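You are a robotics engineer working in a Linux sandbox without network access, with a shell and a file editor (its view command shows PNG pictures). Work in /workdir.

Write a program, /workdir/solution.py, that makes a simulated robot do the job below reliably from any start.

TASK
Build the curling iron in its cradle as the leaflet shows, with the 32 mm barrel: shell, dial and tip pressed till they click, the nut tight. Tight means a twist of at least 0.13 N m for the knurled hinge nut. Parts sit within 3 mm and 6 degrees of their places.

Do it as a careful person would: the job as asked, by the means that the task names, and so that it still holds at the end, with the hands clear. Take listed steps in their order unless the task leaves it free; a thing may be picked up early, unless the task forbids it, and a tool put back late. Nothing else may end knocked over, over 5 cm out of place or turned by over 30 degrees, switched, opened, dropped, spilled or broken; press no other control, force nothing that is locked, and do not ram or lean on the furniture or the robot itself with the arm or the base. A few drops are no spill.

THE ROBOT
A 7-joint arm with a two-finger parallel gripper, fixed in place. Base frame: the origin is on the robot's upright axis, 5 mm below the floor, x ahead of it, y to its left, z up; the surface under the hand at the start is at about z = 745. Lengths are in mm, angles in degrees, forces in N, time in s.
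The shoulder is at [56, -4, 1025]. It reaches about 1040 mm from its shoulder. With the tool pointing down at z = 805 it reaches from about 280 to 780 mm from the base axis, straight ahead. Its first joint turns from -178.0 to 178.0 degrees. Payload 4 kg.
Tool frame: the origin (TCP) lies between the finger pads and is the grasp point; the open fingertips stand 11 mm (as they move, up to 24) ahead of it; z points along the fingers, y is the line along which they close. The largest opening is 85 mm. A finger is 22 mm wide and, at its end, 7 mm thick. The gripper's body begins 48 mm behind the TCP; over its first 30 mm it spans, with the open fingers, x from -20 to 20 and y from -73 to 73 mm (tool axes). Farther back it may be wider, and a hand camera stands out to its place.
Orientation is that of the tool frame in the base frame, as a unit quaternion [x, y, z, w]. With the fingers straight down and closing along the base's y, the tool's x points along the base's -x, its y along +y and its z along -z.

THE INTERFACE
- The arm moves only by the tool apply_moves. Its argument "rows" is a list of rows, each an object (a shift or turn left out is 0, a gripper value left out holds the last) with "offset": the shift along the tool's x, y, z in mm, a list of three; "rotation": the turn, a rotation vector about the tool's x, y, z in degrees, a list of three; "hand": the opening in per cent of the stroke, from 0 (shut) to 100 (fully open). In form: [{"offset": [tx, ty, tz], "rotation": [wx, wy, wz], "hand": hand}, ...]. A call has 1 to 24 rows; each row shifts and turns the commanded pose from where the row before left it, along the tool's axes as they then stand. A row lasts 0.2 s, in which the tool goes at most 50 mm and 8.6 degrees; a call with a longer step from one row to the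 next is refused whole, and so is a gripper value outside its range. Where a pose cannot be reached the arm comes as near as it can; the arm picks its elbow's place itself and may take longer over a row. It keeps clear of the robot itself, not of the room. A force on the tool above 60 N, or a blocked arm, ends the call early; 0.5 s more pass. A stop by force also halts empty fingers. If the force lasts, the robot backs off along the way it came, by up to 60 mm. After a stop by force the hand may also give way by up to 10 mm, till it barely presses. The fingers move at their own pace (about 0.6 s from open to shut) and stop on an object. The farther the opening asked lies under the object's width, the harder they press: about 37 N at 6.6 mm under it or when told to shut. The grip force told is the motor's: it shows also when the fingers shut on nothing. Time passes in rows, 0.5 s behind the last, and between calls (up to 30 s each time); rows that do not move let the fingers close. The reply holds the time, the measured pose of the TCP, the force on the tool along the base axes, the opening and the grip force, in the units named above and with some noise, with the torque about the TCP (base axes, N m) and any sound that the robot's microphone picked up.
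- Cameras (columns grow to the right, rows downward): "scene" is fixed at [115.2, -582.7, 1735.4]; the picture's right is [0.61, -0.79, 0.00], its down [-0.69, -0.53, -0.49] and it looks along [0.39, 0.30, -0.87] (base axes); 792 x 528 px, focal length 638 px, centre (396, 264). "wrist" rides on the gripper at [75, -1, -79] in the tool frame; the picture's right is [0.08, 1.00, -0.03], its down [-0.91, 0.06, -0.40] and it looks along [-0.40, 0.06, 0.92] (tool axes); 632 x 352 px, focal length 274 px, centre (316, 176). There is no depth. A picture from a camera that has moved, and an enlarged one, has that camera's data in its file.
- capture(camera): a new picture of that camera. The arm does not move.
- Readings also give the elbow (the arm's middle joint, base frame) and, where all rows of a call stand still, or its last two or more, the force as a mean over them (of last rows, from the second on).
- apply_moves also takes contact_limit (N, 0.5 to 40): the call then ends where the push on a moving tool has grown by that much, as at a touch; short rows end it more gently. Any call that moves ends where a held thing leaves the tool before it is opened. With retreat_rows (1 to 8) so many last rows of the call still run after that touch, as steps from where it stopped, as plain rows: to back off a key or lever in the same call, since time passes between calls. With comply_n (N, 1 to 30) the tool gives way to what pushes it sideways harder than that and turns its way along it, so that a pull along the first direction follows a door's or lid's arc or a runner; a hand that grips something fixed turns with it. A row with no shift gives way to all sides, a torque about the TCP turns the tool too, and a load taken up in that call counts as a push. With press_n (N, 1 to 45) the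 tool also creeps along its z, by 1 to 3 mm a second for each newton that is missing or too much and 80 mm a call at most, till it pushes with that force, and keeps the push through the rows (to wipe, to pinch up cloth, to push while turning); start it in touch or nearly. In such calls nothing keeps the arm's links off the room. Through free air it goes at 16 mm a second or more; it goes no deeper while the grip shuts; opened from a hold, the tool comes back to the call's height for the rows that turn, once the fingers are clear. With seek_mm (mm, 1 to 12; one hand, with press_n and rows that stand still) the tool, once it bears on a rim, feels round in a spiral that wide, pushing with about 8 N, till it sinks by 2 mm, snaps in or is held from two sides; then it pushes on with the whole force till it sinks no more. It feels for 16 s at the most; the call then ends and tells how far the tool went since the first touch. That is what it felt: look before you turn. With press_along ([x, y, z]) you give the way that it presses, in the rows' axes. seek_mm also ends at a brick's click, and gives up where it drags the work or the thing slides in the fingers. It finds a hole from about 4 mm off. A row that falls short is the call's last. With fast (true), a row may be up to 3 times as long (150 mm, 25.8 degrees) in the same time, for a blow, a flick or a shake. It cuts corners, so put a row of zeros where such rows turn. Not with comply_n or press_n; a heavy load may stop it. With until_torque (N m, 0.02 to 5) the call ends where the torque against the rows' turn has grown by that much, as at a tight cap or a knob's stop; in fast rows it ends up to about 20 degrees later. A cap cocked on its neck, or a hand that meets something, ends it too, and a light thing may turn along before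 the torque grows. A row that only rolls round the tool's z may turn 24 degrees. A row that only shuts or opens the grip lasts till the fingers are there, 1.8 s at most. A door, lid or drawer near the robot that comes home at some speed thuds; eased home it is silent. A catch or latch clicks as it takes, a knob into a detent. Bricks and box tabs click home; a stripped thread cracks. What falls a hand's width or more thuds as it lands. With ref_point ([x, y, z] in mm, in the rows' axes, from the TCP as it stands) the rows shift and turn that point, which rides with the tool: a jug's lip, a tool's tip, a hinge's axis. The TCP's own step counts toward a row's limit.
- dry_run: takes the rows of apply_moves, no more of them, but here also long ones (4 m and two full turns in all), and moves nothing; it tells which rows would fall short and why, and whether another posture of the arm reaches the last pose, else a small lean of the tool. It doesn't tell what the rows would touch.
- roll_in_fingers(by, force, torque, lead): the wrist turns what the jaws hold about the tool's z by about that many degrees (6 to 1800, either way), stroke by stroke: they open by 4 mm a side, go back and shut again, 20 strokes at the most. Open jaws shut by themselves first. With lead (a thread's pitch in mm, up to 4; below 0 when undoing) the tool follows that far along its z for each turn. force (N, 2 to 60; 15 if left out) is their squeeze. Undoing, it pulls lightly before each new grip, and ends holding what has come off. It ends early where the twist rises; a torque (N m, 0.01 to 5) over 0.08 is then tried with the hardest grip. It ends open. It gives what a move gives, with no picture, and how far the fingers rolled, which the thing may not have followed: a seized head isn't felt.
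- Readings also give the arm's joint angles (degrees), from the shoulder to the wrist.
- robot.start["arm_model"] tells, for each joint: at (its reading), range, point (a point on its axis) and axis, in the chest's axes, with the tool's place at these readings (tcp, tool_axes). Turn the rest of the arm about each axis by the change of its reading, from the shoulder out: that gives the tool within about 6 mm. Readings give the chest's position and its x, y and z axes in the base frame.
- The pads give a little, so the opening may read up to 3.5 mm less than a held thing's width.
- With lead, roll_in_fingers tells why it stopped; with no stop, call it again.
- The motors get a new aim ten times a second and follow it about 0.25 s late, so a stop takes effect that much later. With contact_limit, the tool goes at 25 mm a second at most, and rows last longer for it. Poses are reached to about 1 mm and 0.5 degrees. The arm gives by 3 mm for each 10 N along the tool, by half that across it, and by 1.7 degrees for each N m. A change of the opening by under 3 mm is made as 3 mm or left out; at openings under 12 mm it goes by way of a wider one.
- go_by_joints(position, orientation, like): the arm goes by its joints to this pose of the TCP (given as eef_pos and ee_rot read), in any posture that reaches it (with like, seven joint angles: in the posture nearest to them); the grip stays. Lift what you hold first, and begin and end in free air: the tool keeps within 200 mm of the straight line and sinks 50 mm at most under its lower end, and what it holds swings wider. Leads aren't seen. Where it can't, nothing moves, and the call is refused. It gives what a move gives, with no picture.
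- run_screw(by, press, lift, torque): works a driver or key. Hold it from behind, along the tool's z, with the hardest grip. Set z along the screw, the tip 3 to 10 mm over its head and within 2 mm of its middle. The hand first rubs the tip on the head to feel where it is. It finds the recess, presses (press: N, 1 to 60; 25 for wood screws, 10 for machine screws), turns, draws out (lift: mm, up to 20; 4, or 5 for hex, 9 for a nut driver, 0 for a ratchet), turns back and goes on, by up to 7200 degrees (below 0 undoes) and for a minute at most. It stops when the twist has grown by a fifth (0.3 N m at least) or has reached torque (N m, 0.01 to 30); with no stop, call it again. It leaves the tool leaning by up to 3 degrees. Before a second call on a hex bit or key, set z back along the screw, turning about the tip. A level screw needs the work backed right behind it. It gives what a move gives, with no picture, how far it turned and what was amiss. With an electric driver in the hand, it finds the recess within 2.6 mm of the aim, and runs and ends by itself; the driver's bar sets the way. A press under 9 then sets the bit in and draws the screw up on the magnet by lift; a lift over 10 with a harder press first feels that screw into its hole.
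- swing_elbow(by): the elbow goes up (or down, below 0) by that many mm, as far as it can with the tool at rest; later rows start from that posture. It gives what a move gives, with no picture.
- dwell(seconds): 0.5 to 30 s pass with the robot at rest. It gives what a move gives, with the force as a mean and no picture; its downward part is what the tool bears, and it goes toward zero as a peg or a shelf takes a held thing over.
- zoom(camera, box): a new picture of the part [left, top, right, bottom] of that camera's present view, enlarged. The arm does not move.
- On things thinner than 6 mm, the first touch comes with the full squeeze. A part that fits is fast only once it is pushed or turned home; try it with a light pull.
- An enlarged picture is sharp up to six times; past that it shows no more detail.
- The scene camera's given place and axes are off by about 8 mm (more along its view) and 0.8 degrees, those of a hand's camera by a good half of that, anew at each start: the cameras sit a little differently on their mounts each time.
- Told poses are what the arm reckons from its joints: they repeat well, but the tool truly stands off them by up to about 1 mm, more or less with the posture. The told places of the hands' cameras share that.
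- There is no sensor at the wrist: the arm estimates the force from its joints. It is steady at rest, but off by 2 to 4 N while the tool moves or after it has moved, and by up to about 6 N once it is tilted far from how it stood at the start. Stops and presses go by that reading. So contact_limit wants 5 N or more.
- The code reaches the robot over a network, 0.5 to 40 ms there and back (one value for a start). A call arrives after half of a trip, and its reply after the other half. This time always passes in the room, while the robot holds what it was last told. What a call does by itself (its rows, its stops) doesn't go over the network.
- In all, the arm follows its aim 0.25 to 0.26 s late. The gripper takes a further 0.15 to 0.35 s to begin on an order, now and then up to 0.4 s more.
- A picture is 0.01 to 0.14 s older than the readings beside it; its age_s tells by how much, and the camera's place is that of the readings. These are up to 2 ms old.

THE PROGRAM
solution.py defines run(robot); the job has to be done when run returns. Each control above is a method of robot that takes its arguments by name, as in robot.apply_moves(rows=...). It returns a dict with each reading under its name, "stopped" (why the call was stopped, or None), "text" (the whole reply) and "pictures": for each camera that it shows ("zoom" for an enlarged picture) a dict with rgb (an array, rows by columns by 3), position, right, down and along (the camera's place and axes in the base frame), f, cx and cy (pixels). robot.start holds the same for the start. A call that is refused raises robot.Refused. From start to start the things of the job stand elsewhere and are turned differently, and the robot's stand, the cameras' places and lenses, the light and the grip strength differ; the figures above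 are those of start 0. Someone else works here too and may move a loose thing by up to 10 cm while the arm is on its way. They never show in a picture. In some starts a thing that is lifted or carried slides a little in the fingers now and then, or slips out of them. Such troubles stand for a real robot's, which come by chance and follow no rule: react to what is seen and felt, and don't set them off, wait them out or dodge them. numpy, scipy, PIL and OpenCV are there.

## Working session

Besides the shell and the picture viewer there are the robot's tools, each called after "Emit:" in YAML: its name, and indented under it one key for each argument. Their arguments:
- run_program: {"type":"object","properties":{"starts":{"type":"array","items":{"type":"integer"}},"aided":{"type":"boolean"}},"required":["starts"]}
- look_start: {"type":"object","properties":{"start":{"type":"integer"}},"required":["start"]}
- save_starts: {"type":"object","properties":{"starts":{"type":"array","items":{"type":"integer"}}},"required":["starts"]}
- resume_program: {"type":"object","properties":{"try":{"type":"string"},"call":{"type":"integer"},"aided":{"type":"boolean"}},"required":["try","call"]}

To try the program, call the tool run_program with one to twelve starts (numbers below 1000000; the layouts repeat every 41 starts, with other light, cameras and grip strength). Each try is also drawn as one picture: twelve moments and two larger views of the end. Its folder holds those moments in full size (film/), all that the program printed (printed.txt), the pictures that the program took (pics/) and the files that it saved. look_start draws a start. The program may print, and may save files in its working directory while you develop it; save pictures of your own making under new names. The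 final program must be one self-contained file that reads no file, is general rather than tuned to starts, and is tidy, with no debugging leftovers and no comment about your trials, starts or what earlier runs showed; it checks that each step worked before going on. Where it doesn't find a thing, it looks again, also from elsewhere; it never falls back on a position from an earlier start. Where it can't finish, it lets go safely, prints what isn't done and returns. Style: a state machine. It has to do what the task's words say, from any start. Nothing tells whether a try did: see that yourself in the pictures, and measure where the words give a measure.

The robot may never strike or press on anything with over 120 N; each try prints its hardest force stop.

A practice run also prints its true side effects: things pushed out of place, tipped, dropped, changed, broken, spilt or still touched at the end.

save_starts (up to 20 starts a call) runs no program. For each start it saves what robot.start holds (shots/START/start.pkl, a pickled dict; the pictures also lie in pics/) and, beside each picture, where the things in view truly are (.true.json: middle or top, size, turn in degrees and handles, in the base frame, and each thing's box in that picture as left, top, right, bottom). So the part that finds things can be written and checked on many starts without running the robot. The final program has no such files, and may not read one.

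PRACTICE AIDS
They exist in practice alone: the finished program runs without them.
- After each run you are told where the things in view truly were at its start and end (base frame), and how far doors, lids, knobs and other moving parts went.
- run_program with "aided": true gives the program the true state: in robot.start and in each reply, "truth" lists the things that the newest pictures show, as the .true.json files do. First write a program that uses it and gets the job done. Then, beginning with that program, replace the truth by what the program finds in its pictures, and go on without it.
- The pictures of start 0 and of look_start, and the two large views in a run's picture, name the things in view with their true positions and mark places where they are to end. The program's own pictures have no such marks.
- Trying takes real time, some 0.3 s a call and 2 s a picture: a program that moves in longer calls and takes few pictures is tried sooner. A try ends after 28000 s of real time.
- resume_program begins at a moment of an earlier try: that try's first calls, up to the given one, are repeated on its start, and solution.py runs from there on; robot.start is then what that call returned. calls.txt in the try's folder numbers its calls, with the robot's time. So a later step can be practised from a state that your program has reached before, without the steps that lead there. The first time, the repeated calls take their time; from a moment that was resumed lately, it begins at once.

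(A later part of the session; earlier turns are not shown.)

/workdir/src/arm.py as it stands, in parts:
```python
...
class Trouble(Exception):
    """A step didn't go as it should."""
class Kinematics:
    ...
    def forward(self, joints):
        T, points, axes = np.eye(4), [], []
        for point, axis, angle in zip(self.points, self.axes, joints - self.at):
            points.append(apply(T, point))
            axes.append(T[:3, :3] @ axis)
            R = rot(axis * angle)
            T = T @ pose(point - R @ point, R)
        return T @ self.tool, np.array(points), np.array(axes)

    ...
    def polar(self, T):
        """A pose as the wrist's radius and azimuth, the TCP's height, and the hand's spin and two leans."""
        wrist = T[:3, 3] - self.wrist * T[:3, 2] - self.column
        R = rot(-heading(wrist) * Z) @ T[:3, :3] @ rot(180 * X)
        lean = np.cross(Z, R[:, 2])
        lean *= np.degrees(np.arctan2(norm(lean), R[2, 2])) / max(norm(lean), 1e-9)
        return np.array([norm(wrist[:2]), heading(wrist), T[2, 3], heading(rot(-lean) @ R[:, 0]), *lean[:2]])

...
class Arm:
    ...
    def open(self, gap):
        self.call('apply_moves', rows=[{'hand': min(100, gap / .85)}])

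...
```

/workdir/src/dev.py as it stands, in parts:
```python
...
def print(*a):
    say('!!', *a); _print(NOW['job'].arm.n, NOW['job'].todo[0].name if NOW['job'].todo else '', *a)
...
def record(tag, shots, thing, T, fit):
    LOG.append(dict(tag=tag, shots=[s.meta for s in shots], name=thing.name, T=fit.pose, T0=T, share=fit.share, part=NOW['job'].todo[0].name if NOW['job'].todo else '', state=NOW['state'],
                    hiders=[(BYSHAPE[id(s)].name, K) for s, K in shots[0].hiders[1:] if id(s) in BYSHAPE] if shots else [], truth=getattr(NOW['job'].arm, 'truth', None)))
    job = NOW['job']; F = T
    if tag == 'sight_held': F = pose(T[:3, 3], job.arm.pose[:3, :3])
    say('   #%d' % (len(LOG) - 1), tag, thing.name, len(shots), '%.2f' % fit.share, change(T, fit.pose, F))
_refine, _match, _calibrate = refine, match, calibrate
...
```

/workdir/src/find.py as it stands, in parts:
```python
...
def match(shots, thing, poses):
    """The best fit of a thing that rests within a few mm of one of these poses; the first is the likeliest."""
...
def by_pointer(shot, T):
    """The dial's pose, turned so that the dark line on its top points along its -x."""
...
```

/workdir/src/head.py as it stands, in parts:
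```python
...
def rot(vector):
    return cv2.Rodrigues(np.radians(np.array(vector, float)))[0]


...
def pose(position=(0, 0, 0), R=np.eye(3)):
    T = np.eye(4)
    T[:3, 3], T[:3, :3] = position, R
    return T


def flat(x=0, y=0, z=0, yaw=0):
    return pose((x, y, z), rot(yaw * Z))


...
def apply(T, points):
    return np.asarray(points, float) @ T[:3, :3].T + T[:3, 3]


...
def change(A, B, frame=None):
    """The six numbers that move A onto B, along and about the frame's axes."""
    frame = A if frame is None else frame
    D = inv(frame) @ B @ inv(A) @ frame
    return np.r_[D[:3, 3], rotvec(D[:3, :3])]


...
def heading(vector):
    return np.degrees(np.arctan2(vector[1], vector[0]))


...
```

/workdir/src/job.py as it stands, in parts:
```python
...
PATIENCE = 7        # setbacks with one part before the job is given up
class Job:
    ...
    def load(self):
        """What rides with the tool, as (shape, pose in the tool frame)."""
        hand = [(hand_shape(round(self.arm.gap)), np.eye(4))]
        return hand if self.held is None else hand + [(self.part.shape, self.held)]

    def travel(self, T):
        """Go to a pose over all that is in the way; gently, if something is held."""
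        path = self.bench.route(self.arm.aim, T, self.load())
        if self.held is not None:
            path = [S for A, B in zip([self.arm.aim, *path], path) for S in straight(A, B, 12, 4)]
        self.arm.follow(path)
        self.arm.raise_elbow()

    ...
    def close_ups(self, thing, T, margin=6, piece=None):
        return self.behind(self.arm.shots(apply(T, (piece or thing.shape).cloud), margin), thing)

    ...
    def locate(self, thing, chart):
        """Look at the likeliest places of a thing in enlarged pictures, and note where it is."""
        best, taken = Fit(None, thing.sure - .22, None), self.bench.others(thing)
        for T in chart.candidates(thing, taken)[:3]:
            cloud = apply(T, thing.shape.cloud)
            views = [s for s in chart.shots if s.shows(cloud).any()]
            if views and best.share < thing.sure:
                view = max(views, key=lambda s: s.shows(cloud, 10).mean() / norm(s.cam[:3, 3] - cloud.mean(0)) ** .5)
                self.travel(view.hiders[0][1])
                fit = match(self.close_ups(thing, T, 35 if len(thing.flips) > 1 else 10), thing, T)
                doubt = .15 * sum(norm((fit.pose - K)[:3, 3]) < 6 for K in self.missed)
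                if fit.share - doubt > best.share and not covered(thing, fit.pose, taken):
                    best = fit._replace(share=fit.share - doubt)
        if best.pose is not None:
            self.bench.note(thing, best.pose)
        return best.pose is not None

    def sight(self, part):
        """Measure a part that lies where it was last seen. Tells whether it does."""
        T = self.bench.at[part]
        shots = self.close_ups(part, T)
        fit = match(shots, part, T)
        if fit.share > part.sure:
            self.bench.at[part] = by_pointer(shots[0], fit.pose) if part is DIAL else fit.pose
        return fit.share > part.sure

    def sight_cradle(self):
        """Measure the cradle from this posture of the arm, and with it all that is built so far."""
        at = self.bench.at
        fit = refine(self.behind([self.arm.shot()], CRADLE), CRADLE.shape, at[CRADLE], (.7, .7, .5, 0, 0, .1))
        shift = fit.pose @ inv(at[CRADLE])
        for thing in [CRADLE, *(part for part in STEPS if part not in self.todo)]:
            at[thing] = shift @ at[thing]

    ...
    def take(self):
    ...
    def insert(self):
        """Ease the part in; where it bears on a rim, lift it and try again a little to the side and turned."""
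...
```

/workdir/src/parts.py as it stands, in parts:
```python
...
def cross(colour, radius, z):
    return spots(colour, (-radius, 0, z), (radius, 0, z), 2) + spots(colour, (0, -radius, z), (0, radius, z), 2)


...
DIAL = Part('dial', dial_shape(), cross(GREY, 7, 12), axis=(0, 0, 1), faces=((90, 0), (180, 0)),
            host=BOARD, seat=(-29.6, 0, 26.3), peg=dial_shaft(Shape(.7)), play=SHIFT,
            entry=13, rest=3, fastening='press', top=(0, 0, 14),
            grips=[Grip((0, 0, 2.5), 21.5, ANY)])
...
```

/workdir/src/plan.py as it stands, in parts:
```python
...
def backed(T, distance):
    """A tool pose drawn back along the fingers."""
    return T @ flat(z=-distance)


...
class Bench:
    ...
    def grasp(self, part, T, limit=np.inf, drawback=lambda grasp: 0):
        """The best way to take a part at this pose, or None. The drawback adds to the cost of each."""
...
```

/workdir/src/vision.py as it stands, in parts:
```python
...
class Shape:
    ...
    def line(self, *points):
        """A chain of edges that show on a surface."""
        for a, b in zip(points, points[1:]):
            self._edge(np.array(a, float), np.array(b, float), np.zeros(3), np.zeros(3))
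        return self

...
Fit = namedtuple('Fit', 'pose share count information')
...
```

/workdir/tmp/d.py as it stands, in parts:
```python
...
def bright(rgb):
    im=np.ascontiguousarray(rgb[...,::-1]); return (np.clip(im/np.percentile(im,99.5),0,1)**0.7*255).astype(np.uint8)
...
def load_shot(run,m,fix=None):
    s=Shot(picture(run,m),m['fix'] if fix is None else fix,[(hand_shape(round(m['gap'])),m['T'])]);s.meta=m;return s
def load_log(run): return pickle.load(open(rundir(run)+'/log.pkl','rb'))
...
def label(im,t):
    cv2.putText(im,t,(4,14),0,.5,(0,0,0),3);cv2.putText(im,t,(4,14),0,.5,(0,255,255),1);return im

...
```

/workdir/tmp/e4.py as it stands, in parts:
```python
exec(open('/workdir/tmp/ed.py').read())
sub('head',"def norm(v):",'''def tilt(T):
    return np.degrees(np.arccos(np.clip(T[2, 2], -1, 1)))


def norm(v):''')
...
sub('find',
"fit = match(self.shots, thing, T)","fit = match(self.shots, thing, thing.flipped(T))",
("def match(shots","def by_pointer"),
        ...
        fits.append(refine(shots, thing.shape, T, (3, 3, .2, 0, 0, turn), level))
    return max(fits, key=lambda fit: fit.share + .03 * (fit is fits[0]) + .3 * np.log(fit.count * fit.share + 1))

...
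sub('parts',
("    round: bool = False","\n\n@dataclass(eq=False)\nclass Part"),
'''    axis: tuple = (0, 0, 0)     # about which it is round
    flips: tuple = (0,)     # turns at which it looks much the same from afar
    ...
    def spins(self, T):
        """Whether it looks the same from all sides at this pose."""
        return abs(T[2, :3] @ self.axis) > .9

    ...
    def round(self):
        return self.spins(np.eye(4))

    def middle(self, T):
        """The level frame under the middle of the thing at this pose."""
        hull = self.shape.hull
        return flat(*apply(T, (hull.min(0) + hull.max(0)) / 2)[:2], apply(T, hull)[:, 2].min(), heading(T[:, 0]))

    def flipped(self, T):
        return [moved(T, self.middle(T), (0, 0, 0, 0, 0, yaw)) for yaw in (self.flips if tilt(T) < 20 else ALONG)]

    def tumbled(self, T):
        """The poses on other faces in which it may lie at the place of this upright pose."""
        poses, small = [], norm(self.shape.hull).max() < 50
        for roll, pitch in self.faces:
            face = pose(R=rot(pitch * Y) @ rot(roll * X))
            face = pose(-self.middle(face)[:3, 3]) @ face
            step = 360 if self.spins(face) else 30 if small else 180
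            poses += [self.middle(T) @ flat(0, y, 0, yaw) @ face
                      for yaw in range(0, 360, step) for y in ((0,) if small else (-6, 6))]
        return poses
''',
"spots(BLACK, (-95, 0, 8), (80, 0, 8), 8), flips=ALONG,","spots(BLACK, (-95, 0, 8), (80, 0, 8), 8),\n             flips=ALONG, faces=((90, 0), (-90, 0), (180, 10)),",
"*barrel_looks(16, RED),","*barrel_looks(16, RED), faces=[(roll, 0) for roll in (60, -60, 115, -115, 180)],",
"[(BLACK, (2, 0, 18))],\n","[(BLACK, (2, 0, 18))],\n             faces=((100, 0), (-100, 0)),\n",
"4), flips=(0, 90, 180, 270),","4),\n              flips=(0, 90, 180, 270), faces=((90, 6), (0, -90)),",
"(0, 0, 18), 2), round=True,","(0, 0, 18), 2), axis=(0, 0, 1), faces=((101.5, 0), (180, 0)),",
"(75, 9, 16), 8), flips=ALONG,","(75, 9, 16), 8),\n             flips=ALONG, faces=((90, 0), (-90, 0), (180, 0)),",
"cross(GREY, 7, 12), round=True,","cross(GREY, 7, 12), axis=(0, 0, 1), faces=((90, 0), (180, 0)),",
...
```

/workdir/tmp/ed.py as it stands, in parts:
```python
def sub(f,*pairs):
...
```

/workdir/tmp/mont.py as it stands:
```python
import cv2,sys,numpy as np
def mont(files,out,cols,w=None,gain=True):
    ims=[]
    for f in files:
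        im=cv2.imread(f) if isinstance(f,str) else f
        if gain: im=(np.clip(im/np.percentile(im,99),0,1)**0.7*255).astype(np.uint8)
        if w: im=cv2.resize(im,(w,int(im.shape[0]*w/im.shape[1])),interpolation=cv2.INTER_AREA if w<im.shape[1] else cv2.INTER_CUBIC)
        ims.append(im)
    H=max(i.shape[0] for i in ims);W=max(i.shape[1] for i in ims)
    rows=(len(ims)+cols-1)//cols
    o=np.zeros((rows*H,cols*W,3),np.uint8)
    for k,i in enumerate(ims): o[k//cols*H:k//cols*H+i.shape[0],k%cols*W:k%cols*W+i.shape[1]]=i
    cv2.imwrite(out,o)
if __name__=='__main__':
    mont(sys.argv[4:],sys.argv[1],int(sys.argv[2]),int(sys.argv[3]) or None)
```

```bash
cd /workdir && sed -n 280,530p src/job.py; cat src/dev.py
```

```text
        self.todo[-1:-1] = [spare for spare in SPARES if spare in bench.at and bench.off_lane(spare, bench.at[spare]) < 2]
        return self.approach

    def look_for_part(self):
        """Look round the place where the part was last, then over the whole table."""
        last = self.last_seen
        radius, azimuth, *_ = self.arm.kinematics.polar(down(last[:3, 3], 0))
        self.arm.shut()
        shots = [self.overlook(np.clip(radius, 350, 560), azimuth + turn * self.side) for turn in (-10, 5, 20)]
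        if not self.locate(self.part, self.chart(shots, last[:2, 3] - 300, (600, 600))):
            self.survey()
            if not self.locate(self.part, self.chart(self.overview)):
                raise Trouble(f'the {self.part.name} is not in sight')
        return self.approach

    def approach(self):
        arm, bench, part = self.arm, self.bench, self.part
        if part not in bench.at:
            return self.look_for_part
        self.grasp = bench.grasp(part, bench.at[part], drawback=self.drawback)
        if not self.grasp:
            raise Trouble(f'the {part.name} cannot be reached')
        arm.open(self.grasp.opening)
        tool = bench.at[part] @ self.grasp.tool
        self.travel(backed(tool, 90))
        for distance in (90, 35):
            arm.line(backed(tool, distance), **({} if distance == 90 else {'contact_limit': 12}))
            before = bench.at[part]
            if not self.sight(part):
                self.last_seen = bench.at.pop(part)
                self.missed.append(before)
                arm.line(backed(tool, 90))
                raise Trouble(f'the {part.name} is no longer where it was')
            after = bench.at[part]
            if not part.round and norm(change(before, after)[3:]) > 20:
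                arm.line(backed(tool, 90))
                raise Trouble(f'the {part.name} lies another way round')
            tool = (pose((after - before)[:3, 3]) if part.round else after @ inv(before)) @ tool
        self.goal = tool
        return self.take

    def take(self):
        arm, part, grasp = self.arm, self.part, self.grasp
        arm.settle(backed(self.goal, 30), self.goal[:3, 2])
        free = arm.line(self.goal, contact_limit=10) or norm((self.goal - arm.pose)[:3, 3]) < 2
        if free:
            arm.shut()
        if not free or not -3 < arm.gap - grasp.width < (2 if grasp.final else 15):
            self.failed.append(grasp)
            arm.open(grasp.opening)
            arm.line(backed(self.goal, 60))
            raise Trouble(f'the fingers did not get hold of the {part.name}')
        T = self.bench.at.pop(part)
        off = change(arm.pose, self.goal)
        self.held = pose(off[:3] * (1, 0, 1)) @ inv(self.goal) @ T
        if part in SPARES:
            return self.shift_aside
        arm.line(raised(arm.aim, 25), step=13)
        return self.carry if grasp.final and self.sits_well(self.sight_held()) else self.set_down

    def sits_well(self, slid):
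        """Whether a part that slid so far in the fingers can still be put in."""
        return not slid.any() or self.part is not NUT and norm(slid[:3]) < 4 and norm(slid[3:]) < 6

    def shift_aside(self):
        """Slide a spare barrel out of the tip's lane, by no more than it takes."""
        arm, bench, spare = self.arm, self.bench, self.part
        tool, load = arm.aim, [(spare.shape, self.held), (hand_shape(self.grasp.opening), np.eye(4))]
        for distance, direction in product(range(6, 40, 3), range(0, 360, 15)):
            T = pose(distance * rot(direction * Z)[:, 0]) @ arm.aim
            if (bench.off_lane(spare, T @ self.held) > 6 and bench.reaches(T)
                    and all(bench.room(shape, T @ K) > 3 for shape, K in load)):
                tool = T
                break
        bench.at[spare], self.held = tool @ self.held, None
        self.next_part()
        try:
            arm.line(raised(tool, 1), step=4, contact_limit=20)
        finally:
            arm.open(self.grasp.opening)
            arm.line(backed(arm.aim, 70), step=20)
        return self.approach

    def set_down(self):
        """Put the part on a free place of the table, to take it afresh."""
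        arm, bench, part = self.arm, self.bench, self.part
        T = bench.free_place(part, self.held, arm.aim, self.grasp.opening)
        tool = T @ inv(self.held)
        self.travel(raised(tool, 20))
        arm.line(raised(tool, -3), step=3, contact_limit=7)
        arm.open(self.grasp.opening)
        bench.at[part], self.held = T, None
        arm.line(raised(arm.aim, 60), step=20)
        return self.inspect if self.setbacks < PATIENCE else self.finish

    def carry(self):
        self.goal = self.goal_for(self.held)
        self.travel(raised(self.short_of_goal(self.part.entry), 18))
        if not self.sits_well(self.sight_held()):
            raise Trouble(f'the {self.part.name} slid in the fingers')
        self.sight_cradle()
        if self.part.play:
            self.sight_host()
        self.goal = self.goal_for(self.held)
        return self.insert

    def insert(self):
        """Ease the part in; where it bears on a rim, lift it and try again a little to the side and turned."""
        arm, part = self.arm, self.part
        grid = np.array(list(product(np.arange(-2.4, 2.5, .2), repeat=2))) @ across(self.way)
        chance, turns, clear = np.exp(-norm(grid) / .6), cycle((0, 1, -1, 0, 2, -2)), part.entry
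        arm.heard = ''
        for _ in range(24):
            spot, turn = grid[chance.argmax()], next(turns) * part.slack * (clear < 20)
            start = moved(self.short_of_goal(clear), self.seat(part), (0, 0, 0, 0, 0, turn))
            arm.settle(pose(spot) @ start, self.way)
            arm.line(pose((clear + 4 - part.rest) * self.way) @ arm.aim, step=1.2, contact_limit=6)
            if part.rest + .8 < self.missing < 5:
                arm.push(self.way, 11)
            if self.missing < part.rest + 1.6:
                return getattr(self, part.fastening)
            if self.missing < clear - 7:
                chance = np.exp(-norm(grid - spot) / .6)
            for tried, weight in ((self.astray, .85), (spot, .5)):
                chance *= 1 - weight * np.exp(-(norm(grid - tried) / .5) ** 4)
            clear = self.missing + 2.5
            arm.line(pose(-2.5 * self.way) @ arm.aim)
        arm.line(self.short_of_goal(part.entry + 3), step=5)
        raise Trouble(f'the {part.name} does not go in')

    def twist(self):
        """Work the button down its tight pin, turning it to and fro."""
        arm, pin = self.arm, self.goal @ self.held
        for _ in range(14):
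            start, before, advance = arm.aim, self.missing, 1.5 * self.way - .5 * self.astray
            turns = enumerate((8, 16, 8, 0, -8, -16, -8, 0), 1)
            path = [pose(advance * i / 8) @ moved(start, pin, (0, 0, 0, 0, 0, turn)) for i, turn in turns]
            if not arm.follow(path, contact_limit=40) or self.missing < -.8 or before - .15 < self.missing < .3:
                break
        return self.release

    def press(self):
        for force in self.part.forces:
            if not self.clicked:
                self.arm.push(self.way, force)
        if self.part is not TIP:
            return self.release
        if not self.clicked:
            self.arm.line(self.short_of_goal(TIP.entry + 3), step=3)
            raise Trouble('the tip does not click')
        return self.straighten

    def straighten(self):
        """Swing the barrel, which the nut drags along a little, back into line by its tip."""
        at = self.bench.at
        aside = (inv(at[CRADLE]) @ self.arm.pose @ self.held)[1, 3]
        swing = moved(np.eye(4), at[BARREL], (0, 0, 0, 0, 0, np.degrees(aside / -TIP.seat[0])))
        self.arm.line(swing @ self.arm.pose, step=1)
        self.goal, at[BARREL] = swing @ self.goal, swing @ at[BARREL]
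        return self.release

    def lay(self):
        """Lower the clamp. It rolls in the fingers unfelt if its ring has caught on the stud, so look first."""
        self.sight_held()
        ring = apply(self.goal @ self.held, (0, 0, 0)) - self.seat(CLAMP)[:3, 3]
        if ring[2] > 2.8:
            self.arm.line(raised(self.arm.aim, 25), step=5)
            raise Trouble('the ring of the clamp missed the stud')
        self.arm.line(pose((self.missing + 2) * self.way) @ self.arm.aim, step=1.2, contact_limit=6)
        return self.release

    def screw(self):
        """Turn the nut till a fresh grip with the full twist moves it no farther."""
        arm = self.arm
        for _ in range(9):
            reply = arm.call('roll_in_fingers', by=1800, force=20, torque=NUT_TORQUE, lead=1)
            arm.aim = arm.pose
            if 'torque asked for' in (reply['stopped'] or '') and reply['fingers rolled'] < 10:
                return self.release
        self.let_go()
        raise Trouble('the nut does not get tight')

    def let_go(self):
        arm = self.arm
        arm.line(arm.pose, step=3)
        arm.open(self.grasp.width + 8)
        self.bench.at[self.part], self.held = self.goal @ self.held, None
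        arm.line(raised(arm.aim, 25), step=9)
        arm.line(raised(arm.aim, 35))

    def release(self):
        self.let_go()
        return self.check

    def check(self):
        """See that the part sits, or has clicked; if not, press it down from above."""
        part = self.part
        self.arm.shut()
        if part.fastening == 'press':
            for force in (30, 40):
                if not self.clicked:
                    self.press_down(part, force)
            self.sight_built(part)
            if not self.clicked:
                raise Trouble(f'the {part.name} does not click')
        elif not self.make_sit(part):
            raise Trouble(f'the {part.name} does not sit as it should')
        self.next_part()
        return self.inspect

    def inspect(self):
        """Before the shell is closed, and at the end, see that earlier parts have not shifted."""
        if not self.todo:
            self.faults = [part for part in (UPPER, BARREL, CLAMP, SWIVEL, TIP) if not self.sight_built(part)[0]]
            return self.finish
        if self.part is UPPER:
            self.faults = [part for part in (BOARD, SWIVEL) if not self.make_sit(part)]
        return self.approach

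    def recover(self):
        """After trouble: put down what is held, and look afresh."""
        arm = self.arm
        if self.held is not None:
            arm.rest()
            if arm.gap > self.grasp.width - 3:
                return self.set_down
            self.held, self.last_seen = None, arm.pose @ self.held
        if self.todo and self.part in SPARES and self.setbacks > 2:
            self.next_part()
        if self.setbacks >= PATIENCE or not self.todo:
            return self.finish
        if not self.bench.covered:
            return self.find_cradle
        return self.approach

    def finish(self):
        arm = self.arm
        radius, azimuth, _, spin, _, _ = arm.kinematics.polar(arm.aim)
        self.travel(arm.kinematics.from_polar((420, azimuth, self.bench.table + 300, np.clip(spin, -120, 120), 0, 0)))


def run(robot):
    Job(robot).run()


# ---- development hooks
import pickle, time, sys, os, traceback
np.set_printoptions(precision=2, suppress=True, linewidth=200)
LOG, LINES, NOW = [], [], {}
def say(*a): LINES.append(' '.join(str(x) for x in a))
_print = print
def print(*a):
    say('!!', *a); _print(NOW['job'].arm.n, NOW['job'].todo[0].name if NOW['job'].todo else '', *a)
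def xyy(T): return np.r_[T[:3, 3], Rotation.from_matrix(T[:3, :3]).as_euler('ZYX', degrees=True)]
_call, _shot = Arm.call, Arm.shot
def call(self, name, **a):
    self.n = getattr(self, 'n', 0) + 1
    r = _call(self, name, **a)
    if r.get('truth'): self.truth = r['truth']
    if name not in ('capture', 'zoom'):
        base = 'clock eef_pos ee_rot ft_force moment finger_gap gripper_force joint elbow chest mean joints stopped truth'.split()
        extra = [l for l in r['text'].split('\n') if l.strip() and l.split(':')[0].split()[0] not in base]
        job = NOW['job']; fine = NOW.get('state') in FINE
        if name != 'swing_elbow' and (extra or r['stopped'] or (fine and 'contact_limit' in a) or a.get('rows', [{}])[0].get('hand') == 0 and NOW.get('state') == 'take'):
            e = ''
            if fine: e = 'err %s rot %s' % (job.bench.at[CRADLE][:3, :3].T @ (self.pose - job.goal)[:3, 3], change(job.goal, self.pose, job.bench.at[CRADLE])[3:].round(1))
            say('     ', self.n, name[:5], a.get('contact_limit', ''), e, 'F', r.get('mean force', r['ft_force']), 'gap', r['finger_gap'], (r['stopped'] or '').split(': the force on the tool changed')[0], ' | '.join(extra))
    return r
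FINE = ('insert', 'press', 'screw', 'release', 'check', 'lay', 'twist')
def shot(self, box=None):
    s = _shot(self, box)
    self.k = getattr(self, 'k', 0) + 1
    s.meta = dict(k=self.k, n=self.n, kind='wrist' if box is None else 'zoom', T=self.pose, gap=self.gap, fix=self.camera_fix)
    return s
Arm.call, Arm.shot = call, shot
ALL = [CRADLE, LEAFLET, COLUMN, *PLAINEST_FIRST]
BYSHAPE = {id(t.shape): t for t in ALL}
BYSHAPE.update({id(t.peg): Thing('peg ' + t.name, t.peg) for t in STEPS if t.peg})
def record(tag, shots, thing, T, fit):
    LOG.append(dict(tag=tag, shots=[s.meta for s in shots], name=thing.name, T=fit.pose, T0=T, share=fit.share, part=NOW['job'].todo[0].name if NOW['job'].todo else '', state=NOW['state'],
                    hiders=[(BYSHAPE[id(s)].name, K) for s, K in shots[0].hiders[1:] if id(s) in BYSHAPE] if shots else [], truth=getattr(NOW['job'].arm, 'truth', None)))
    job = NOW['job']; F = T
    if tag == 'sight_held': F = pose(T[:3, 3], job.arm.pose[:3, :3])
    say('   #%d' % (len(LOG) - 1), tag, thing.name, len(shots), '%.2f' % fit.share, change(T, fit.pose, F))
_refine, _match, _calibrate = refine, match, calibrate
def refine(shots, shape, T, *a, **k):
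    fit = _refine(shots, shape, T, *a, **k); tag = sys._getframe(1).f_code.co_name
    if tag == '<genexpr>': tag = sys._getframe(2).f_code.co_name
    if tag == 'sight_built': T = NOW['job'].seat(BYSHAPE[id(shape)])
    if tag == 'sight_held': T = NOW['job'].arm.pose @ NOW['job'].held
    if tag == 'sight_host': T = NOW['job'].bench.at[NOW['job'].part.host]
    if hasattr(Job, tag) and id(shape) in BYSHAPE: record(tag, shots, BYSHAPE[id(shape)], T, fit)
    return fit
def match(shots, thing, T, *a, **k):
    fit = _match(shots, thing, T, *a, **k); tag = sys._getframe(1).f_code.co_name
    if hasattr(Job, tag): record(tag, shots, thing, T, fit)
    return fit
def calibrate(*a):
    r = _calibrate(*a); say('   calib', xyy(r[0])[:4], change(np.eye(4), r[1]), '%.2f' % r[2]); return r
def traced(name):
    inner = getattr(Job, name)
    def state(self):
        NOW['state'] = name; t = time.process_time()
        more = ''
        if name == 'take': more = 'polar %s final %s opening %s width %s' % (self.arm.kinematics.polar(self.goal).round(), self.grasp.final, self.grasp.opening, self.grasp.width)
        say(getattr(self.arm, 'n', 0), 't%.0f cpu%.0f' % (self.arm.reply['clock'], t), name.upper(), self.todo[0].name if self.todo else '', more)
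        SNAPS.append(snapshot(self, name))
        return inner(self)
    state.__name__ = name
    setattr(Job, name, state)
SNAPS = []
def snapshot(job, state):
    d = {k: v for k, v in vars(job).items() if k not in ('arm', 'bench', 'todo', 'overview', 'failed', 'grasp', 'find_cradle')}
    return pickle.loads(pickle.dumps(dict(n=getattr(job.arm, 'n', 0), state=state, job=d, todo=[p.name for p in job.todo], grasp=job.grasp and tuple(job.grasp), at={t.name: T for t, T in job.bench.at.items()}, table=job.bench.table,
        covered=cv2.convexHull(np.float32(job.bench.covered))[:, 0] if job.bench.covered else [], fix=job.arm.camera_fix, aim=job.arm.aim, mount=job.arm.mount, start=NOW['start'])))
_names = list(vars(Job))
for _n in _names[_names.index('find_cradle'):]:
    if not _n.startswith('_') and _n not in ('sits_well', 'let_go'): traced(_n)
def run(robot):
    S = globals().get('RESUME')
    if S:
        now = robot.start; robot.start = dict(S['start']); robot.start['pictures'] = {'wrist': dict(S['start']['pictures']['wrist'], rgb=np.zeros((352, 632, 3), np.uint8))}
    NOW['start'] = dict(robot.start, truth=None, pictures={'wrist': dict(robot.start['pictures']['wrist'], rgb=None)})
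    job = NOW['job'] = Job(robot)
    if S:
        by = {t.name: t for t in ALL}; a = job.arm; a._read(now); a.aim, a.camera_fix, a.n = S['aim'], S['fix'], S['n']
        vars(job).update(S['job']); job.todo = [by[n] for n in S['todo']]; job.grasp = S['grasp'] and Grasp(*S['grasp'])
        job.bench.at = {by[n]: T for n, T in S['at'].items()}; job.bench.table = S['table']; job.bench.covered = list(S['covered'])
        job.find_cradle = getattr(job, S['state'])
    global PATIENCE; PATIENCE = 3
    try: job.run()
    except Exception: print(traceback.format_exc()[-900:])
    finally:
        _print('cpu %.0f' % time.process_time())
        pickle.dump(LOG, open('log.pkl', 'wb')); pickle.dump(SNAPS, open('snaps.pkl', 'wb')); open('log.txt', 'w').write('\n'.join(LINES) + '\n')
```

```bash
cd /workdir && cat tmp/ed.py tmp/lg.sh tmp/res.py tmp/d.py tmp/q17.py; ls runs | tail -8; df -h . | tail -1
```

```text
def sub(f,*pairs):
    p='/workdir/src/%s.py'%f if '/' not in f else f
    s=open(p).read()
    for a,b in zip(pairs[::2],pairs[1::2]):
        if isinstance(a,tuple):
            i=s.index(a[0]);j=s.index(a[1],i+1) if a[1] else len(s);s=s[:i]+b+s[j:]
        else:
            assert s.count(a)==1,(s.count(a),a);s=s.replace(a,b)
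    open(p,'w').write(s)
#!/bin/sh
# lg.sh RUN_START 'from regex' N
d=$(echo $1 | sed 's/_/_start/'); awk "/$2/{f=1} f" /workdir/runs/$d/log.txt | head -${3:-30} | sed 's/stopped in row/r/; s/apply //; s/  */ /g' | cut -c1-150
# res.py RUN STATE PARTNAME [k] [extra files]: build a solution that resumes there
import sys,pickle,glob,os,base64,zlib
a=sys.argv[1].split('_');d=glob.glob('/workdir/runs/%03d_'%int(a[0])+('start'+a[1] if len(a)>1 else '*'))[0]
S=[s for s in pickle.load(open(d+'/snaps.pkl','rb')) if s['state']==sys.argv[2] and sys.argv[3] in (s['todo']+['end'])[0]]
rest=sys.argv[4:];k=int(rest.pop(0)) if rest and rest[0].lstrip('-').isdigit() else 0
S=S[k]
open('/workdir/tmp/_res.py','w').write("\nimport base64,zlib\nRESUME = pickle.loads(zlib.decompress(base64.b64decode(%r)))\n"%base64.b64encode(zlib.compress(pickle.dumps(S))))
os.system('/workdir/build.sh dev.py ../tmp/_res.py '+' '.join('../'+r for r in rest));print(os.path.basename(d),S['n'])
import sys,os,json,glob; sys.path.insert(0,'/workdir/tmp')
for f in os.environ.get('SRC','head vision models find parts arm plan job').split():
    if os.path.exists(f'/workdir/src/{f}.py'): exec(open(f'/workdir/src/{f}.py').read())
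import pickle,time
from mont import mont
np.set_printoptions(precision=2,suppress=True,linewidth=170)
SH=dict(lower=lower_shell_shape(),barrel=barrel_shape(),board=board_shape(),swivel=swivel_shape(),button=button_shape(),upper=upper_shell_shape(),dial=dial_shape(),clamp=clamp_shape(),nut=nut_shape(),tip=tip_shape(),cradle=cradle_shape())
def wrap(a): return (a+180)%360-180
def xyy(T): return np.r_[T[:3,3],Rotation.from_matrix(T[:3,:3]).as_euler('ZYX',degrees=True)]
def bright(rgb):
    im=np.ascontiguousarray(rgb[...,::-1]); return (np.clip(im/np.percentile(im,99.5),0,1)**0.7*255).astype(np.uint8)
import re
def rundir(n):
    a=str(n).split('_');return glob.glob('/workdir/runs/%03d_'%int(a[0])+('start'+a[1] if len(a)>1 else '*'))[0]
@lru_cache(None)
def picfiles(run):
    d=rundir(run);f=sorted(glob.glob(d+'/pics/*.png'),key=lambda s:int(os.path.basename(s).split('_')[0]))
    f=[x[:-4] for x in f if not os.path.basename(x).startswith('000')]
    calls=[int(l.split()[0]) for l in open(d+'/calls.txt') if l.split()[-1] in('zoom','capture')]
    return f,dict(zip(calls,f))
def picture(run,m):
    f,byc=picfiles(run);b=f[m['k']-1] if 'k' in m else byc[m['n']]
    p=json.load(open(b+'.json'));p['rgb']=cv2.imread(b+'.png')[...,::-1];return p
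def load_shot(run,m,fix=None):
    s=Shot(picture(run,m),m['fix'] if fix is None else fix,[(hand_shape(round(m['gap'])),m['T'])]);s.meta=m;return s
def load_log(run): return pickle.load(open(rundir(run)+'/log.pkl','rb'))
def overlay(shot,items,k=1):
    im=cv2.resize(bright(shot.rgb),None,fx=k,fy=k,interpolation=cv2.INTER_CUBIC)
    for shape,T in items:
        e=Edges(shot,shape,T,1,3000)
        if not e.n: continue
        o,w,mm=e.nearest(0,.4)
        for (u,v),oo,ww,good in zip(e.uv,o,w,mm):
            cv2.circle(im,(int(((u+.5)*k-.5)*16),int(((v+.5)*k-.5)*16)),16,(0,255,0) if good else (255,0,255),-1,cv2.LINE_AA,4)
    return im
def label(im,t):
    cv2.putText(im,t,(4,14),0,.5,(0,0,0),3);cv2.putText(im,t,(4,14),0,.5,(0,255,255),1);return im

NAMES={'lower handle shell':('lower',flat(14,0)),'medium barrel':('barrel',flat(yaw=180)@flat(57)),'thin barrel':('thin',flat(yaw=180)@flat(57)),'thick barrel':('thick',flat(yaw=180)@flat(57)),'control board':('board',flat()),'cord swivel':('swivel',flat(-15.5)),'power button':('button',flat()),'iron clamp':('clamp',flat(-23,16.5)),'upper handle shell':('upper',flat()),'heat dial':('dial',flat()),'knurled hinge nut':('nut',flat()),'cool tip':('tip',flat()),'leaflet':('leaflet',flat())}
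SH.update(thin=barrel_shape(12.5),thick=barrel_shape(19),leaflet=leaflet_shape())
def survey(s,fix=np.eye(4)):
    P=pickle.load(open(f'/workdir/data/survey{s}.pkl','rb'));tr={}
    for p in P:
        for t in p['truth'] or []: tr[t['name']]=t
    z=np.median([t['foot_top_z'][0] for n,t in tr.items() if n in NAMES])
    T={NAMES[n][0]:flat(*t['centre'][:2],z,t['yaw'])@NAMES[n][1] for n,t in tr.items() if n in NAMES}
    shots=[Shot(p,fix,[(hand_shape(round(p['gap'])),p['T'])]) for p in P]
    return shots,T,z,tr
TH=dict(lower=LOWER,barrel=BARREL,thin=THIN_BARREL,thick=THICK_BARREL,board=BOARD,swivel=SWIVEL,button=BUTTON,clamp=CLAMP,upper=UPPER,dial=DIAL,nut=NUT,tip=TIP,leaflet=LEAFLET,cradle=CRADLE)
SH.update({t.name:t.shape for t in TH.values()});BY={t.name:t for t in TH.values()};SH.update({'peg '+t.name:t.peg for t in STEPS if t.peg})

def offline(run,state,part,k=0):
    S=[s for s in pickle.load(open(rundir(run)+'/snaps.pkl','rb')) if s['state']==state and part in (s['todo']+['end'])[0]][k]
    class R: pass
    r=R();r.start=dict(S['start']);r.start['pictures']={'wrist':dict(S['start']['pictures']['wrist'],rgb=np.zeros((352,632,3),np.uint8))}
    job=Job(r);by=dict(BY,robot=COLUMN);a=job.arm;a.aim=a.pose=S['aim'];a.camera_fix=S['fix']
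    vars(job).update(S['job']);job.todo=[by[n] for n in S['todo']];job.grasp=S['grasp'] and Grasp(*S['grasp'])
    job.bench.at={by[n]:T for n,T in S['at'].items()};job.bench.table=S['table'];job.bench.covered=list(S['covered'])
    if job.grasp: a.reply['finger_gap']=job.grasp.width
    return job
exec(open('/workdir/tmp/d.py').read())
RUNS=[os.path.basename(d).replace('_start','_') for d in sorted(glob.glob('runs/03[1-5]_*')) if os.path.exists(d+'/log.pkl')][int(sys.argv[1])::2]
TRUE={TH[v[0]].name:(k,v[1]) for k,v in NAMES.items()}
R={};tt={}
for run in RUNS:
    for i,e in enumerate(load_log(run)):
        if e['tag']=='locate':
            name=e['name'];th=BY[name];n,off=TRUE[name];t=[t for t in e['truth'] or [] if t['name']==n]
            if not t or norm((e['T']@inv(off))[:2,3]-t[0]['centre'][:2])>6: continue
            shots=[load_shot(run,m) for m in e['shots']]
            for s in shots: s.hiders+=[(BY[n].shape,K) for n,K in e['hiders']]
            t0=time.time();f=match(shots,th,th.flipped(e['T0'])+th.tumbled(e['T0']));tt[name]=round(time.time()-t0,1);K=f.pose@inv(off)
            if abs(tilt(f.pose)-(t[0]['tilt'] if name=='dial' else 0))>5 or norm(K[:2,3]-t[0]['centre'][:2])>6 or name in('upper shell','lower shell','swivel') and abs(wrap(heading(K[:,0])-t[0]['yaw']))>10 or name=='tip' and abs(wrap(heading(f.pose[:,0])-heading(e['T'][:,0])))>10:
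                g=match(shots,th,[e['T']]);print(run,i,name,xyy(inv(e['T'])@f.pose).round(),'%.2f %d vs %.2f %d'%(f.share,f.count,g.share,g.count))
print(tt)
035_start49
035_start50
035_start53
035_start54
035_start56
036_start50
037_start50
038_start50
/dev/vda        252G  4.6G   77G   6% /
```

```bash
cd /workdir && python3 - <<'E'
import json,glob,collections
c=collections.Counter();S=set()
for f in glob.glob('shots/*/pics/*scene.true.json')+glob.glob('shots/*/*scene.true.json'):
    S.add(f.split('/')[1]);d=json.load(open(f))
    for t in (d if isinstance(d,list) else d.get('things',[])):
        c[t['name'],round(t.get('tilt',0)/10)*10]+=1
print(sorted(S,key=int));print(sorted(c.items()))
E
cat > tmp/e5.py <<'E'
import sys; sys.path.insert(0,'/workdir/tmp')
from ed import sub
sub('parts', ('    def middle(self, T):', '@dataclass(eq=False)\nclass Part'), '''    def middle(self, T):
        """The level frame under the middle of the thing at this pose."""
        hull = self.shape.hull
        return flat(*apply(T, (hull.min(0) + hull.max(0)) / 2)[:2], apply(T, hull)[:, 2].min(), heading(T[:, 0]))

    def resting(self, R, up):
        """Its pose on the ground at the origin, tipped from the orientation R till this direction of it points up."""
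        T = pose(R=tipping(R @ up, Z) @ R)
        return pose(-self.middle(T)[:3, 3]) @ T

    def variants(self, T):
        """This pose, and the other ways in which the thing may lie at that place."""
        upright = T if tilt(T) < 20 else self.middle(T) @ self.resting(np.eye(3), Z)
        poses = [T] + [upright @ flat(yaw=yaw) for yaw in self.flips if yaw or upright is not T]
        small = norm(self.shape.hull).max() < 50
        for roll, pitch in self.faces:
            R = rot(pitch * Y) @ rot(roll * X)
            face = self.resting(R, R[2])
            step = 360 if self.spins(face) else 30 if small else 180
            poses += [self.middle(T) @ flat(0, y, 0, yaw) @ face
                      for yaw in range(0, 360, step) for y in ((0,) if small else (-6, 6))]
        return poses


''')
sub('head','''def tilt(T):
    return np.degrees(np.arccos(np.clip(T[2, 2], -1, 1)))
''','''def angle(a, b):
    return np.degrees(np.arctan2(norm(np.cross(a, b)), a @ b))


def tilt(T):
    return angle(T[:3, 2], Z)


def tipping(a, b):
    """The rotation vector of the least turn from the direction a to the direction b."""
    axis = np.cross(a, b)
    return axis * angle(a, b) / max(norm(axis), 1e-9)
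''')
sub('parts','pose(R=tipping(R @ up, Z) @ R)','pose(R=rot(tipping(R @ up, Z)) @ R)')
sub('arm','''        lean = np.cross(Z, R[:, 2])
        lean *= np.degrees(np.arctan2(norm(lean), R[2, 2])) / max(norm(lean), 1e-9)
''','''        lean = tipping(Z, R[:, 2])
''','for point, axis, angle in zip','for point, axis, turn in zip','R = rot(axis * angle)','R = rot(axis * turn)')
sub('find','match(self.shots, thing, thing.flipped(T))','match(self.shots, thing, [T @ flat(yaw=yaw) for yaw in thing.flips])',
'''    return max(fits, key=lambda fit: fit.share + .03 * (fit is fits[0]) + .3 * np.log(fit.count * fit.share + 1))''',
'''    return max(fits, key=lambda fit: (fit.share + .3 * np.log(fit.count * fit.share + 1)
                                      + .03 * (fit is fits[0]) + .08 * (tilt(fit.pose) < 20)))''')
sub('job','Fit(None, thing.sure - .22, None)','Fit(None, thing.sure - .22, 0, None)',
'match(self.close_ups(thing, T, 35 if len(thing.flips) > 1 else 10), thing, T)','match(self.close_ups(thing, T, 35 if len(thing.flips) > 1 else 15), thing, thing.variants(T))',
('    def sight(self, part):','    def sight_cradle'),'''    def sight(self, poses):
        """Measure the part where it was last seen. Tells whether it lies there, in one of these poses."""
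        part = self.part
        shots = self.close_ups(part, poses[0])
        fit = match(shots, part, poses)
        if fit.share > part.sure:
            self.bench.at[part] = by_pointer(shots[0], fit.pose) if part is DIAL and tilt(fit.pose) < 20 else fit.pose
        return fit.share > part.sure

''',
('        tool = bench.at[part] @ self.grasp.tool\n        self.travel','    def take(self'),'''        self.goal = bench.at[part] @ self.grasp.tool
        self.travel(backed(self.goal, 90))
        for near in (False, True):
            before = bench.at[part]
            if near:
                arm.line(backed(self.goal, 35), contact_limit=12)
            there = self.sight([before] if near else part.variants(before))
            if not there or norm(change(before, bench.at[part])[3:]) > 20:
                arm.line(backed(self.goal, 90))
                if there and self.setbacks < PATIENCE:
                    self.setbacks += .25
                    return self.approach
                self.last_seen = bench.at.pop(part)
                self.missed.append(before)
                raise Trouble(f'the {part.name} is no longer where it was')
            self.goal = bench.at[part] @ self.grasp.tool
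        return self.take

''')
sub('dev','''def match(shots, thing, T, *a, **k):
    fit = _match(shots, thing, T, *a, **k); tag = sys._getframe(1).f_code.co_name
    if hasattr(Job, tag): record(tag, shots, thing, T, fit)''','''def match(shots, thing, T, *a, **k):
    fit = _match(shots, thing, T, *a, **k); tag = sys._getframe(1).f_code.co_name
    if hasattr(Job, tag): record(tag, shots, thing, T[0], fit)''')
E
python3 tmp/e5.py; sed -i "s/th.flipped(e\['T0'\])+th.tumbled(e\['T0'\])/th.variants(e['T0'])/; s/if e\['tag'\]=='locate':/if e['tag']==sys.argv[2]:/" tmp/q17.py; (timeout 560 python3 tmp/q17.py 0 locate > tmp/o0.txt 2>&1 &  timeout 560 python3 tmp/q17.py 1 locate > tmp/o1.txt 2>&1; wait); cat tmp/o0.txt tmp/o1.txt
```

```text
['0', '1', '2', '3', '4', '5', '6', '7', '8', '9', '10', '11', '12', '13', '14', '15', '16', '17', '18', '19']
[(('control board', 0), 20), (('cool tip', 90), 20), (('cord swivel', 0), 20), (('heat dial', 0), 20), (('iron clamp', 0), 20), (('knurled hinge nut', 0), 20), (('leaflet', 0), 6), (('lower handle shell', 0), 20), (('medium barrel', 90), 20), (('power button', 0), 20), (('thick barrel', 90), 4), (('thin barrel', 90), 7), (('upper handle shell', 0), 20)]
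{'32 mm barrel': 1.2, '38 mm barrel': 0.1, '25 mm barrel': 0.1, 'board': 0.5, 'clamp': 0.1, 'lower shell': 1.6, 'upper shell': 0.7, 'button': 0.4, 'nut': 0.5, 'tip': 0.4, 'dial': 0.4, 'swivel': 1.3}
032_9 92 dial [ 0. -0.  0. -0. -0. -0.] 1.00 100 vs 1.00 100
{'32 mm barrel': 1.2, '38 mm barrel': 0.1, '25 mm barrel': 0.1, 'board': 0.5, 'clamp': 0.1, 'lower shell': 1.6, 'upper shell': 1.0, 'button': 0.5, 'nut': 0.5, 'tip': 0.4, 'dial': 0.4, 'swivel': 1.4}
```

```bash
cd /workdir && cat tmp/v.py; grep -n "dial" runs/032_start9/log.txt | sed -n 1,40p | cut -c1-130; grep -n "dial" runs/035_start50/log.txt | cut -c1-130 | head -40
```

```text
# v.py run pattern... [run pattern...]: overlays of logged fits
exec(open('/workdir/tmp/d.py').read())
ims=[]
for a in sys.argv[1:]:
    if re.fullmatch(r'\d\d\d_\d+',a): run=a;L=load_log(run);continue
    if re.fullmatch(r'[\d,]+',a): a='^('+a.replace(',','|')+'):'
    for i,e in enumerate(L):
        key='%d:%s:%s'%(i,e['name'],e['tag'])
        if re.search(a,key):
            for m in e['shots']:
                s=load_shot(run,m);s.hiders+=[(BY[n].shape,K) for n,K in e['hiders']]
                ims.append(label(overlay(s,[(SH[e['name']],e['T'])]),run+' '+key+' %.2f'%e['share']))
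print(len(ims));mont(ims[:12],'/workdir/tmp/a.png',3 if len(ims)>4 else 2,gain=False,w=int(os.environ.get('W',0)) or None)
16:   #11 locate dial 1 0.93 [ 0.13  0.04 -0.    0.    0.   -0.  ]
172:459 t691 cpu108 INSPECT dial 
173:459 t691 cpu108 APPROACH dial 
174:   #88 sight dial 1 0.98 [-0.59  0.28  0.    0.   -0.   -0.  ]
175:   #89 sight dial 1 0.99 [ 0.27  0.09  0.01 -0.    0.    0.  ]
176:467 t703 cpu108 TAKE dial polar [629.   0. 759.  15.   0.   0.] final True opening 36 width 21.5
178:   #90 sight_held dial 1 0.97 [-0.61  0.14  0.    0.   -0.   -0.  ]
179:   #91 sight_held dial 1 1.00 [-0.39  0.14  0.17  0.    4.14 -0.  ]
180:475 t712 cpu108 CARRY dial 
183:476 t714 cpu108 RECOVER dial 
184:477 t716 cpu108 APPROACH dial 
185:477 t716 cpu108 LOOK_FOR_PART dial 
186:   #92 locate dial 1 0.95 [-0.02  0.01  0.02  0.    0.    0.  ]
187:490 t734 cpu108 APPROACH dial 
188:   #93 sight dial 1 1.00 [-0.56  0.    0.06  0.    0.    0.  ]
189:   #94 sight dial 1 1.00 [ 0.06 -0.12  0.09 -0.   -0.    0.  ]
190:498 t746 cpu108 TAKE dial polar [640.  -5. 759.   5.   0.   0.] final True opening 36 width 21.5
192:   #95 sight_held dial 1 1.00 [-0.97  0.15 -0.    0.   -0.   -0.  ]
193:   #96 sight_held dial 1 1.00 [-1.39  0.16  0.25  0.   -1.34 -0.  ]
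194:506 t754 cpu108 CARRY dial 
195:   #97 sight_held dial 1 0.99 [ 0.07  0.13  0.    0.   -0.   -0.  ]
196:   #98 sight_held dial 1 0.99 [-0.34  0.11  0.24  0.   -1.18 -0.  ]
198:   #100 sight_host peg dial 1 1.00 [ 0.26  1.04  0.   -0.   -0.   -0.  ]
199:512 t762 cpu109 INSERT dial 
202:513 t767 cpu109 RECOVER dial 
203:514 t768 cpu109 SET_DOWN dial 
205:519 t778 cpu109 INSPECT dial 
206:519 t778 cpu109 APPROACH dial 
209:521 t781 cpu109 RECOVER dial 
210:521 t781 cpu109 FINISH dial 
213:!! Not done: dial, clamp, nut, tip
16:   #11 locate dial 1 0.96 [ 0.08 -0.41 -0.02 -0.    0.   -0.  ]
163:429 t503 cpu38 INSPECT dial 
164:429 t503 cpu38 APPROACH dial 
165:   #85 sight dial 1 0.98 [ 0.11  0.46  0.01  0.   -0.   -0.  ]
166:   #86 sight dial 1 0.98 [-0.24  0.05 -0.   -0.    0.    0.  ]
167:437 t513 cpu38 TAKE dial polar [628.   0. 759.  15.   0.   0.] final True opening 36 width 21.5
169:   #87 sight_held dial 1 0.96 [-0.01  0.03  0.    0.    0.    0.  ]
170:   #88 sight_held dial 1 0.98 [-0.22  0.03  0.72  0.    3.44 -0.  ]
171:446 t522 cpu38 CARRY dial 
174:447 t523 cpu39 RECOVER dial 
175:448 t524 cpu39 APPROACH dial 
176:448 t524 cpu39 LOOK_FOR_PART dial 
177:   #89 locate dial 1 0.96 [ 0.13  0.14  0.03  0.   -0.    0.  ]
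178:461 t541 cpu39 APPROACH dial 
179:   #90 sight dial 1 0.97 [-0.02  0.04  0.06  0.    0.    0.  ]
180:   #91 sight dial 1 0.98 [-0.1  -0.23  0.05 -0.   -0.   -0.  ]
181:469 t551 cpu39 TAKE dial polar [667.  -3. 759.  18.   0.  -0.] final True opening 36 width 21.5
183:   #92 sight_held dial 1 1.00 [-0.41  0.08  0.   -0.   -0.   -0.  ]
184:   #93 sight_held dial 1 0.98 [-0.96  0.07  0.32 -0.   -1.79 -0.  ]
185:478 t559 cpu39 CARRY dial 
187:478 t559 cpu40 RECOVER dial 
188:478 t559 cpu40 SET_DOWN dial 
190:482 t566 cpu40 INSPECT dial 
191:482 t566 cpu40 APPROACH dial 
192:   #94 sight dial 1 0.98 [0.61 0.38 0.06 0.   0.   0.  ]
193:   #95 sight dial 1 0.98 [-0.02  0.    0.08 -0.   -0.   -0.  ]
194:490 t576 cpu40 TAKE dial polar [659.  -2. 759. 110.   0.  -0.] final True opening 36 width 21.5
196:   #96 sight_held dial 1 0.99 [-0.55  0.02 -0.    0.   -0.   -0.  ]
197:   #97 sight_held dial 1 1.00 [-0.41  0.08 -0.38  0.   -1.09 -0.  ]
198:498 t583 cpu40 CARRY dial 
199:   #98 sight_held dial 1 1.00 [ 0.05  0.02 -0.    0.   -0.   -0.  ]
200:   #99 sight_held dial 1 1.00 [ 0.16  0.05 -0.35  0.   -1.15 -0.  ]
202:   #101 sight_host peg dial 1 0.97 [ 0.06 -0.1   0.   -0.   -0.   -0.  ]
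203:503 t590 cpu40 INSERT dial 
228:!! insert: the dial does not go in
229:625 t708 cpu41 RECOVER dial 
230:626 t709 cpu41 SET_DOWN dial 
231:630 t716 cpu41 FINISH dial 
232:!! Not in place: dial, clamp, nut, tip.
```

```bash
cd /workdir && cat > tmp/q18.py <<'E'
exec(open('/workdir/tmp/d.py').read())
ims=[]
for run,ids in (('032_9',(88,92,94)),('035_50',(86,90,91))):
    L=load_log(run)
    for i in ids:
        e=L[i];shots=[load_shot(run,m) for m in e['shots']]
        fs=[match(shots,DIAL,[T]) for T in DIAL.variants(e['T'])]
        print(run,i,[(round(tilt(f.pose)),round(f.share,2),f.count) for f in (fs[0],fs[-1],max(fs[1:-1],key=lambda f:f.share))])
        ims.append(label(bright(shots[0].rgb),'%s %d'%(run,i)))
mont(ims,'/workdir/tmp/a.png',3,gain=False,w=420)
E
python3 tmp/q18.py
```

```text
032_9 88 [(0, np.float64(0.98), 127), (180, np.float64(0.87), 149), (90, np.float64(0.69), 150)]
032_9 92 [(0, np.float64(1.0), 100), (180, np.float64(1.0), 120), (90, np.float64(0.68), 133)]
032_9 94 [(0, np.float64(1.0), 127), (180, np.float64(0.99), 149), (90, np.float64(0.58), 132)]
035_50 86 [(0, np.float64(0.98), 128), (180, np.float64(0.84), 148), (90, np.float64(0.7), 150)]
035_50 90 [(0, np.float64(0.97), 127), (180, np.float64(0.99), 148), (90, np.float64(0.56), 151)]
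035_50 91 [(0, np.float64(0.99), 127), (180, np.float64(1.0), 148), (90, np.float64(0.61), 133)]
```

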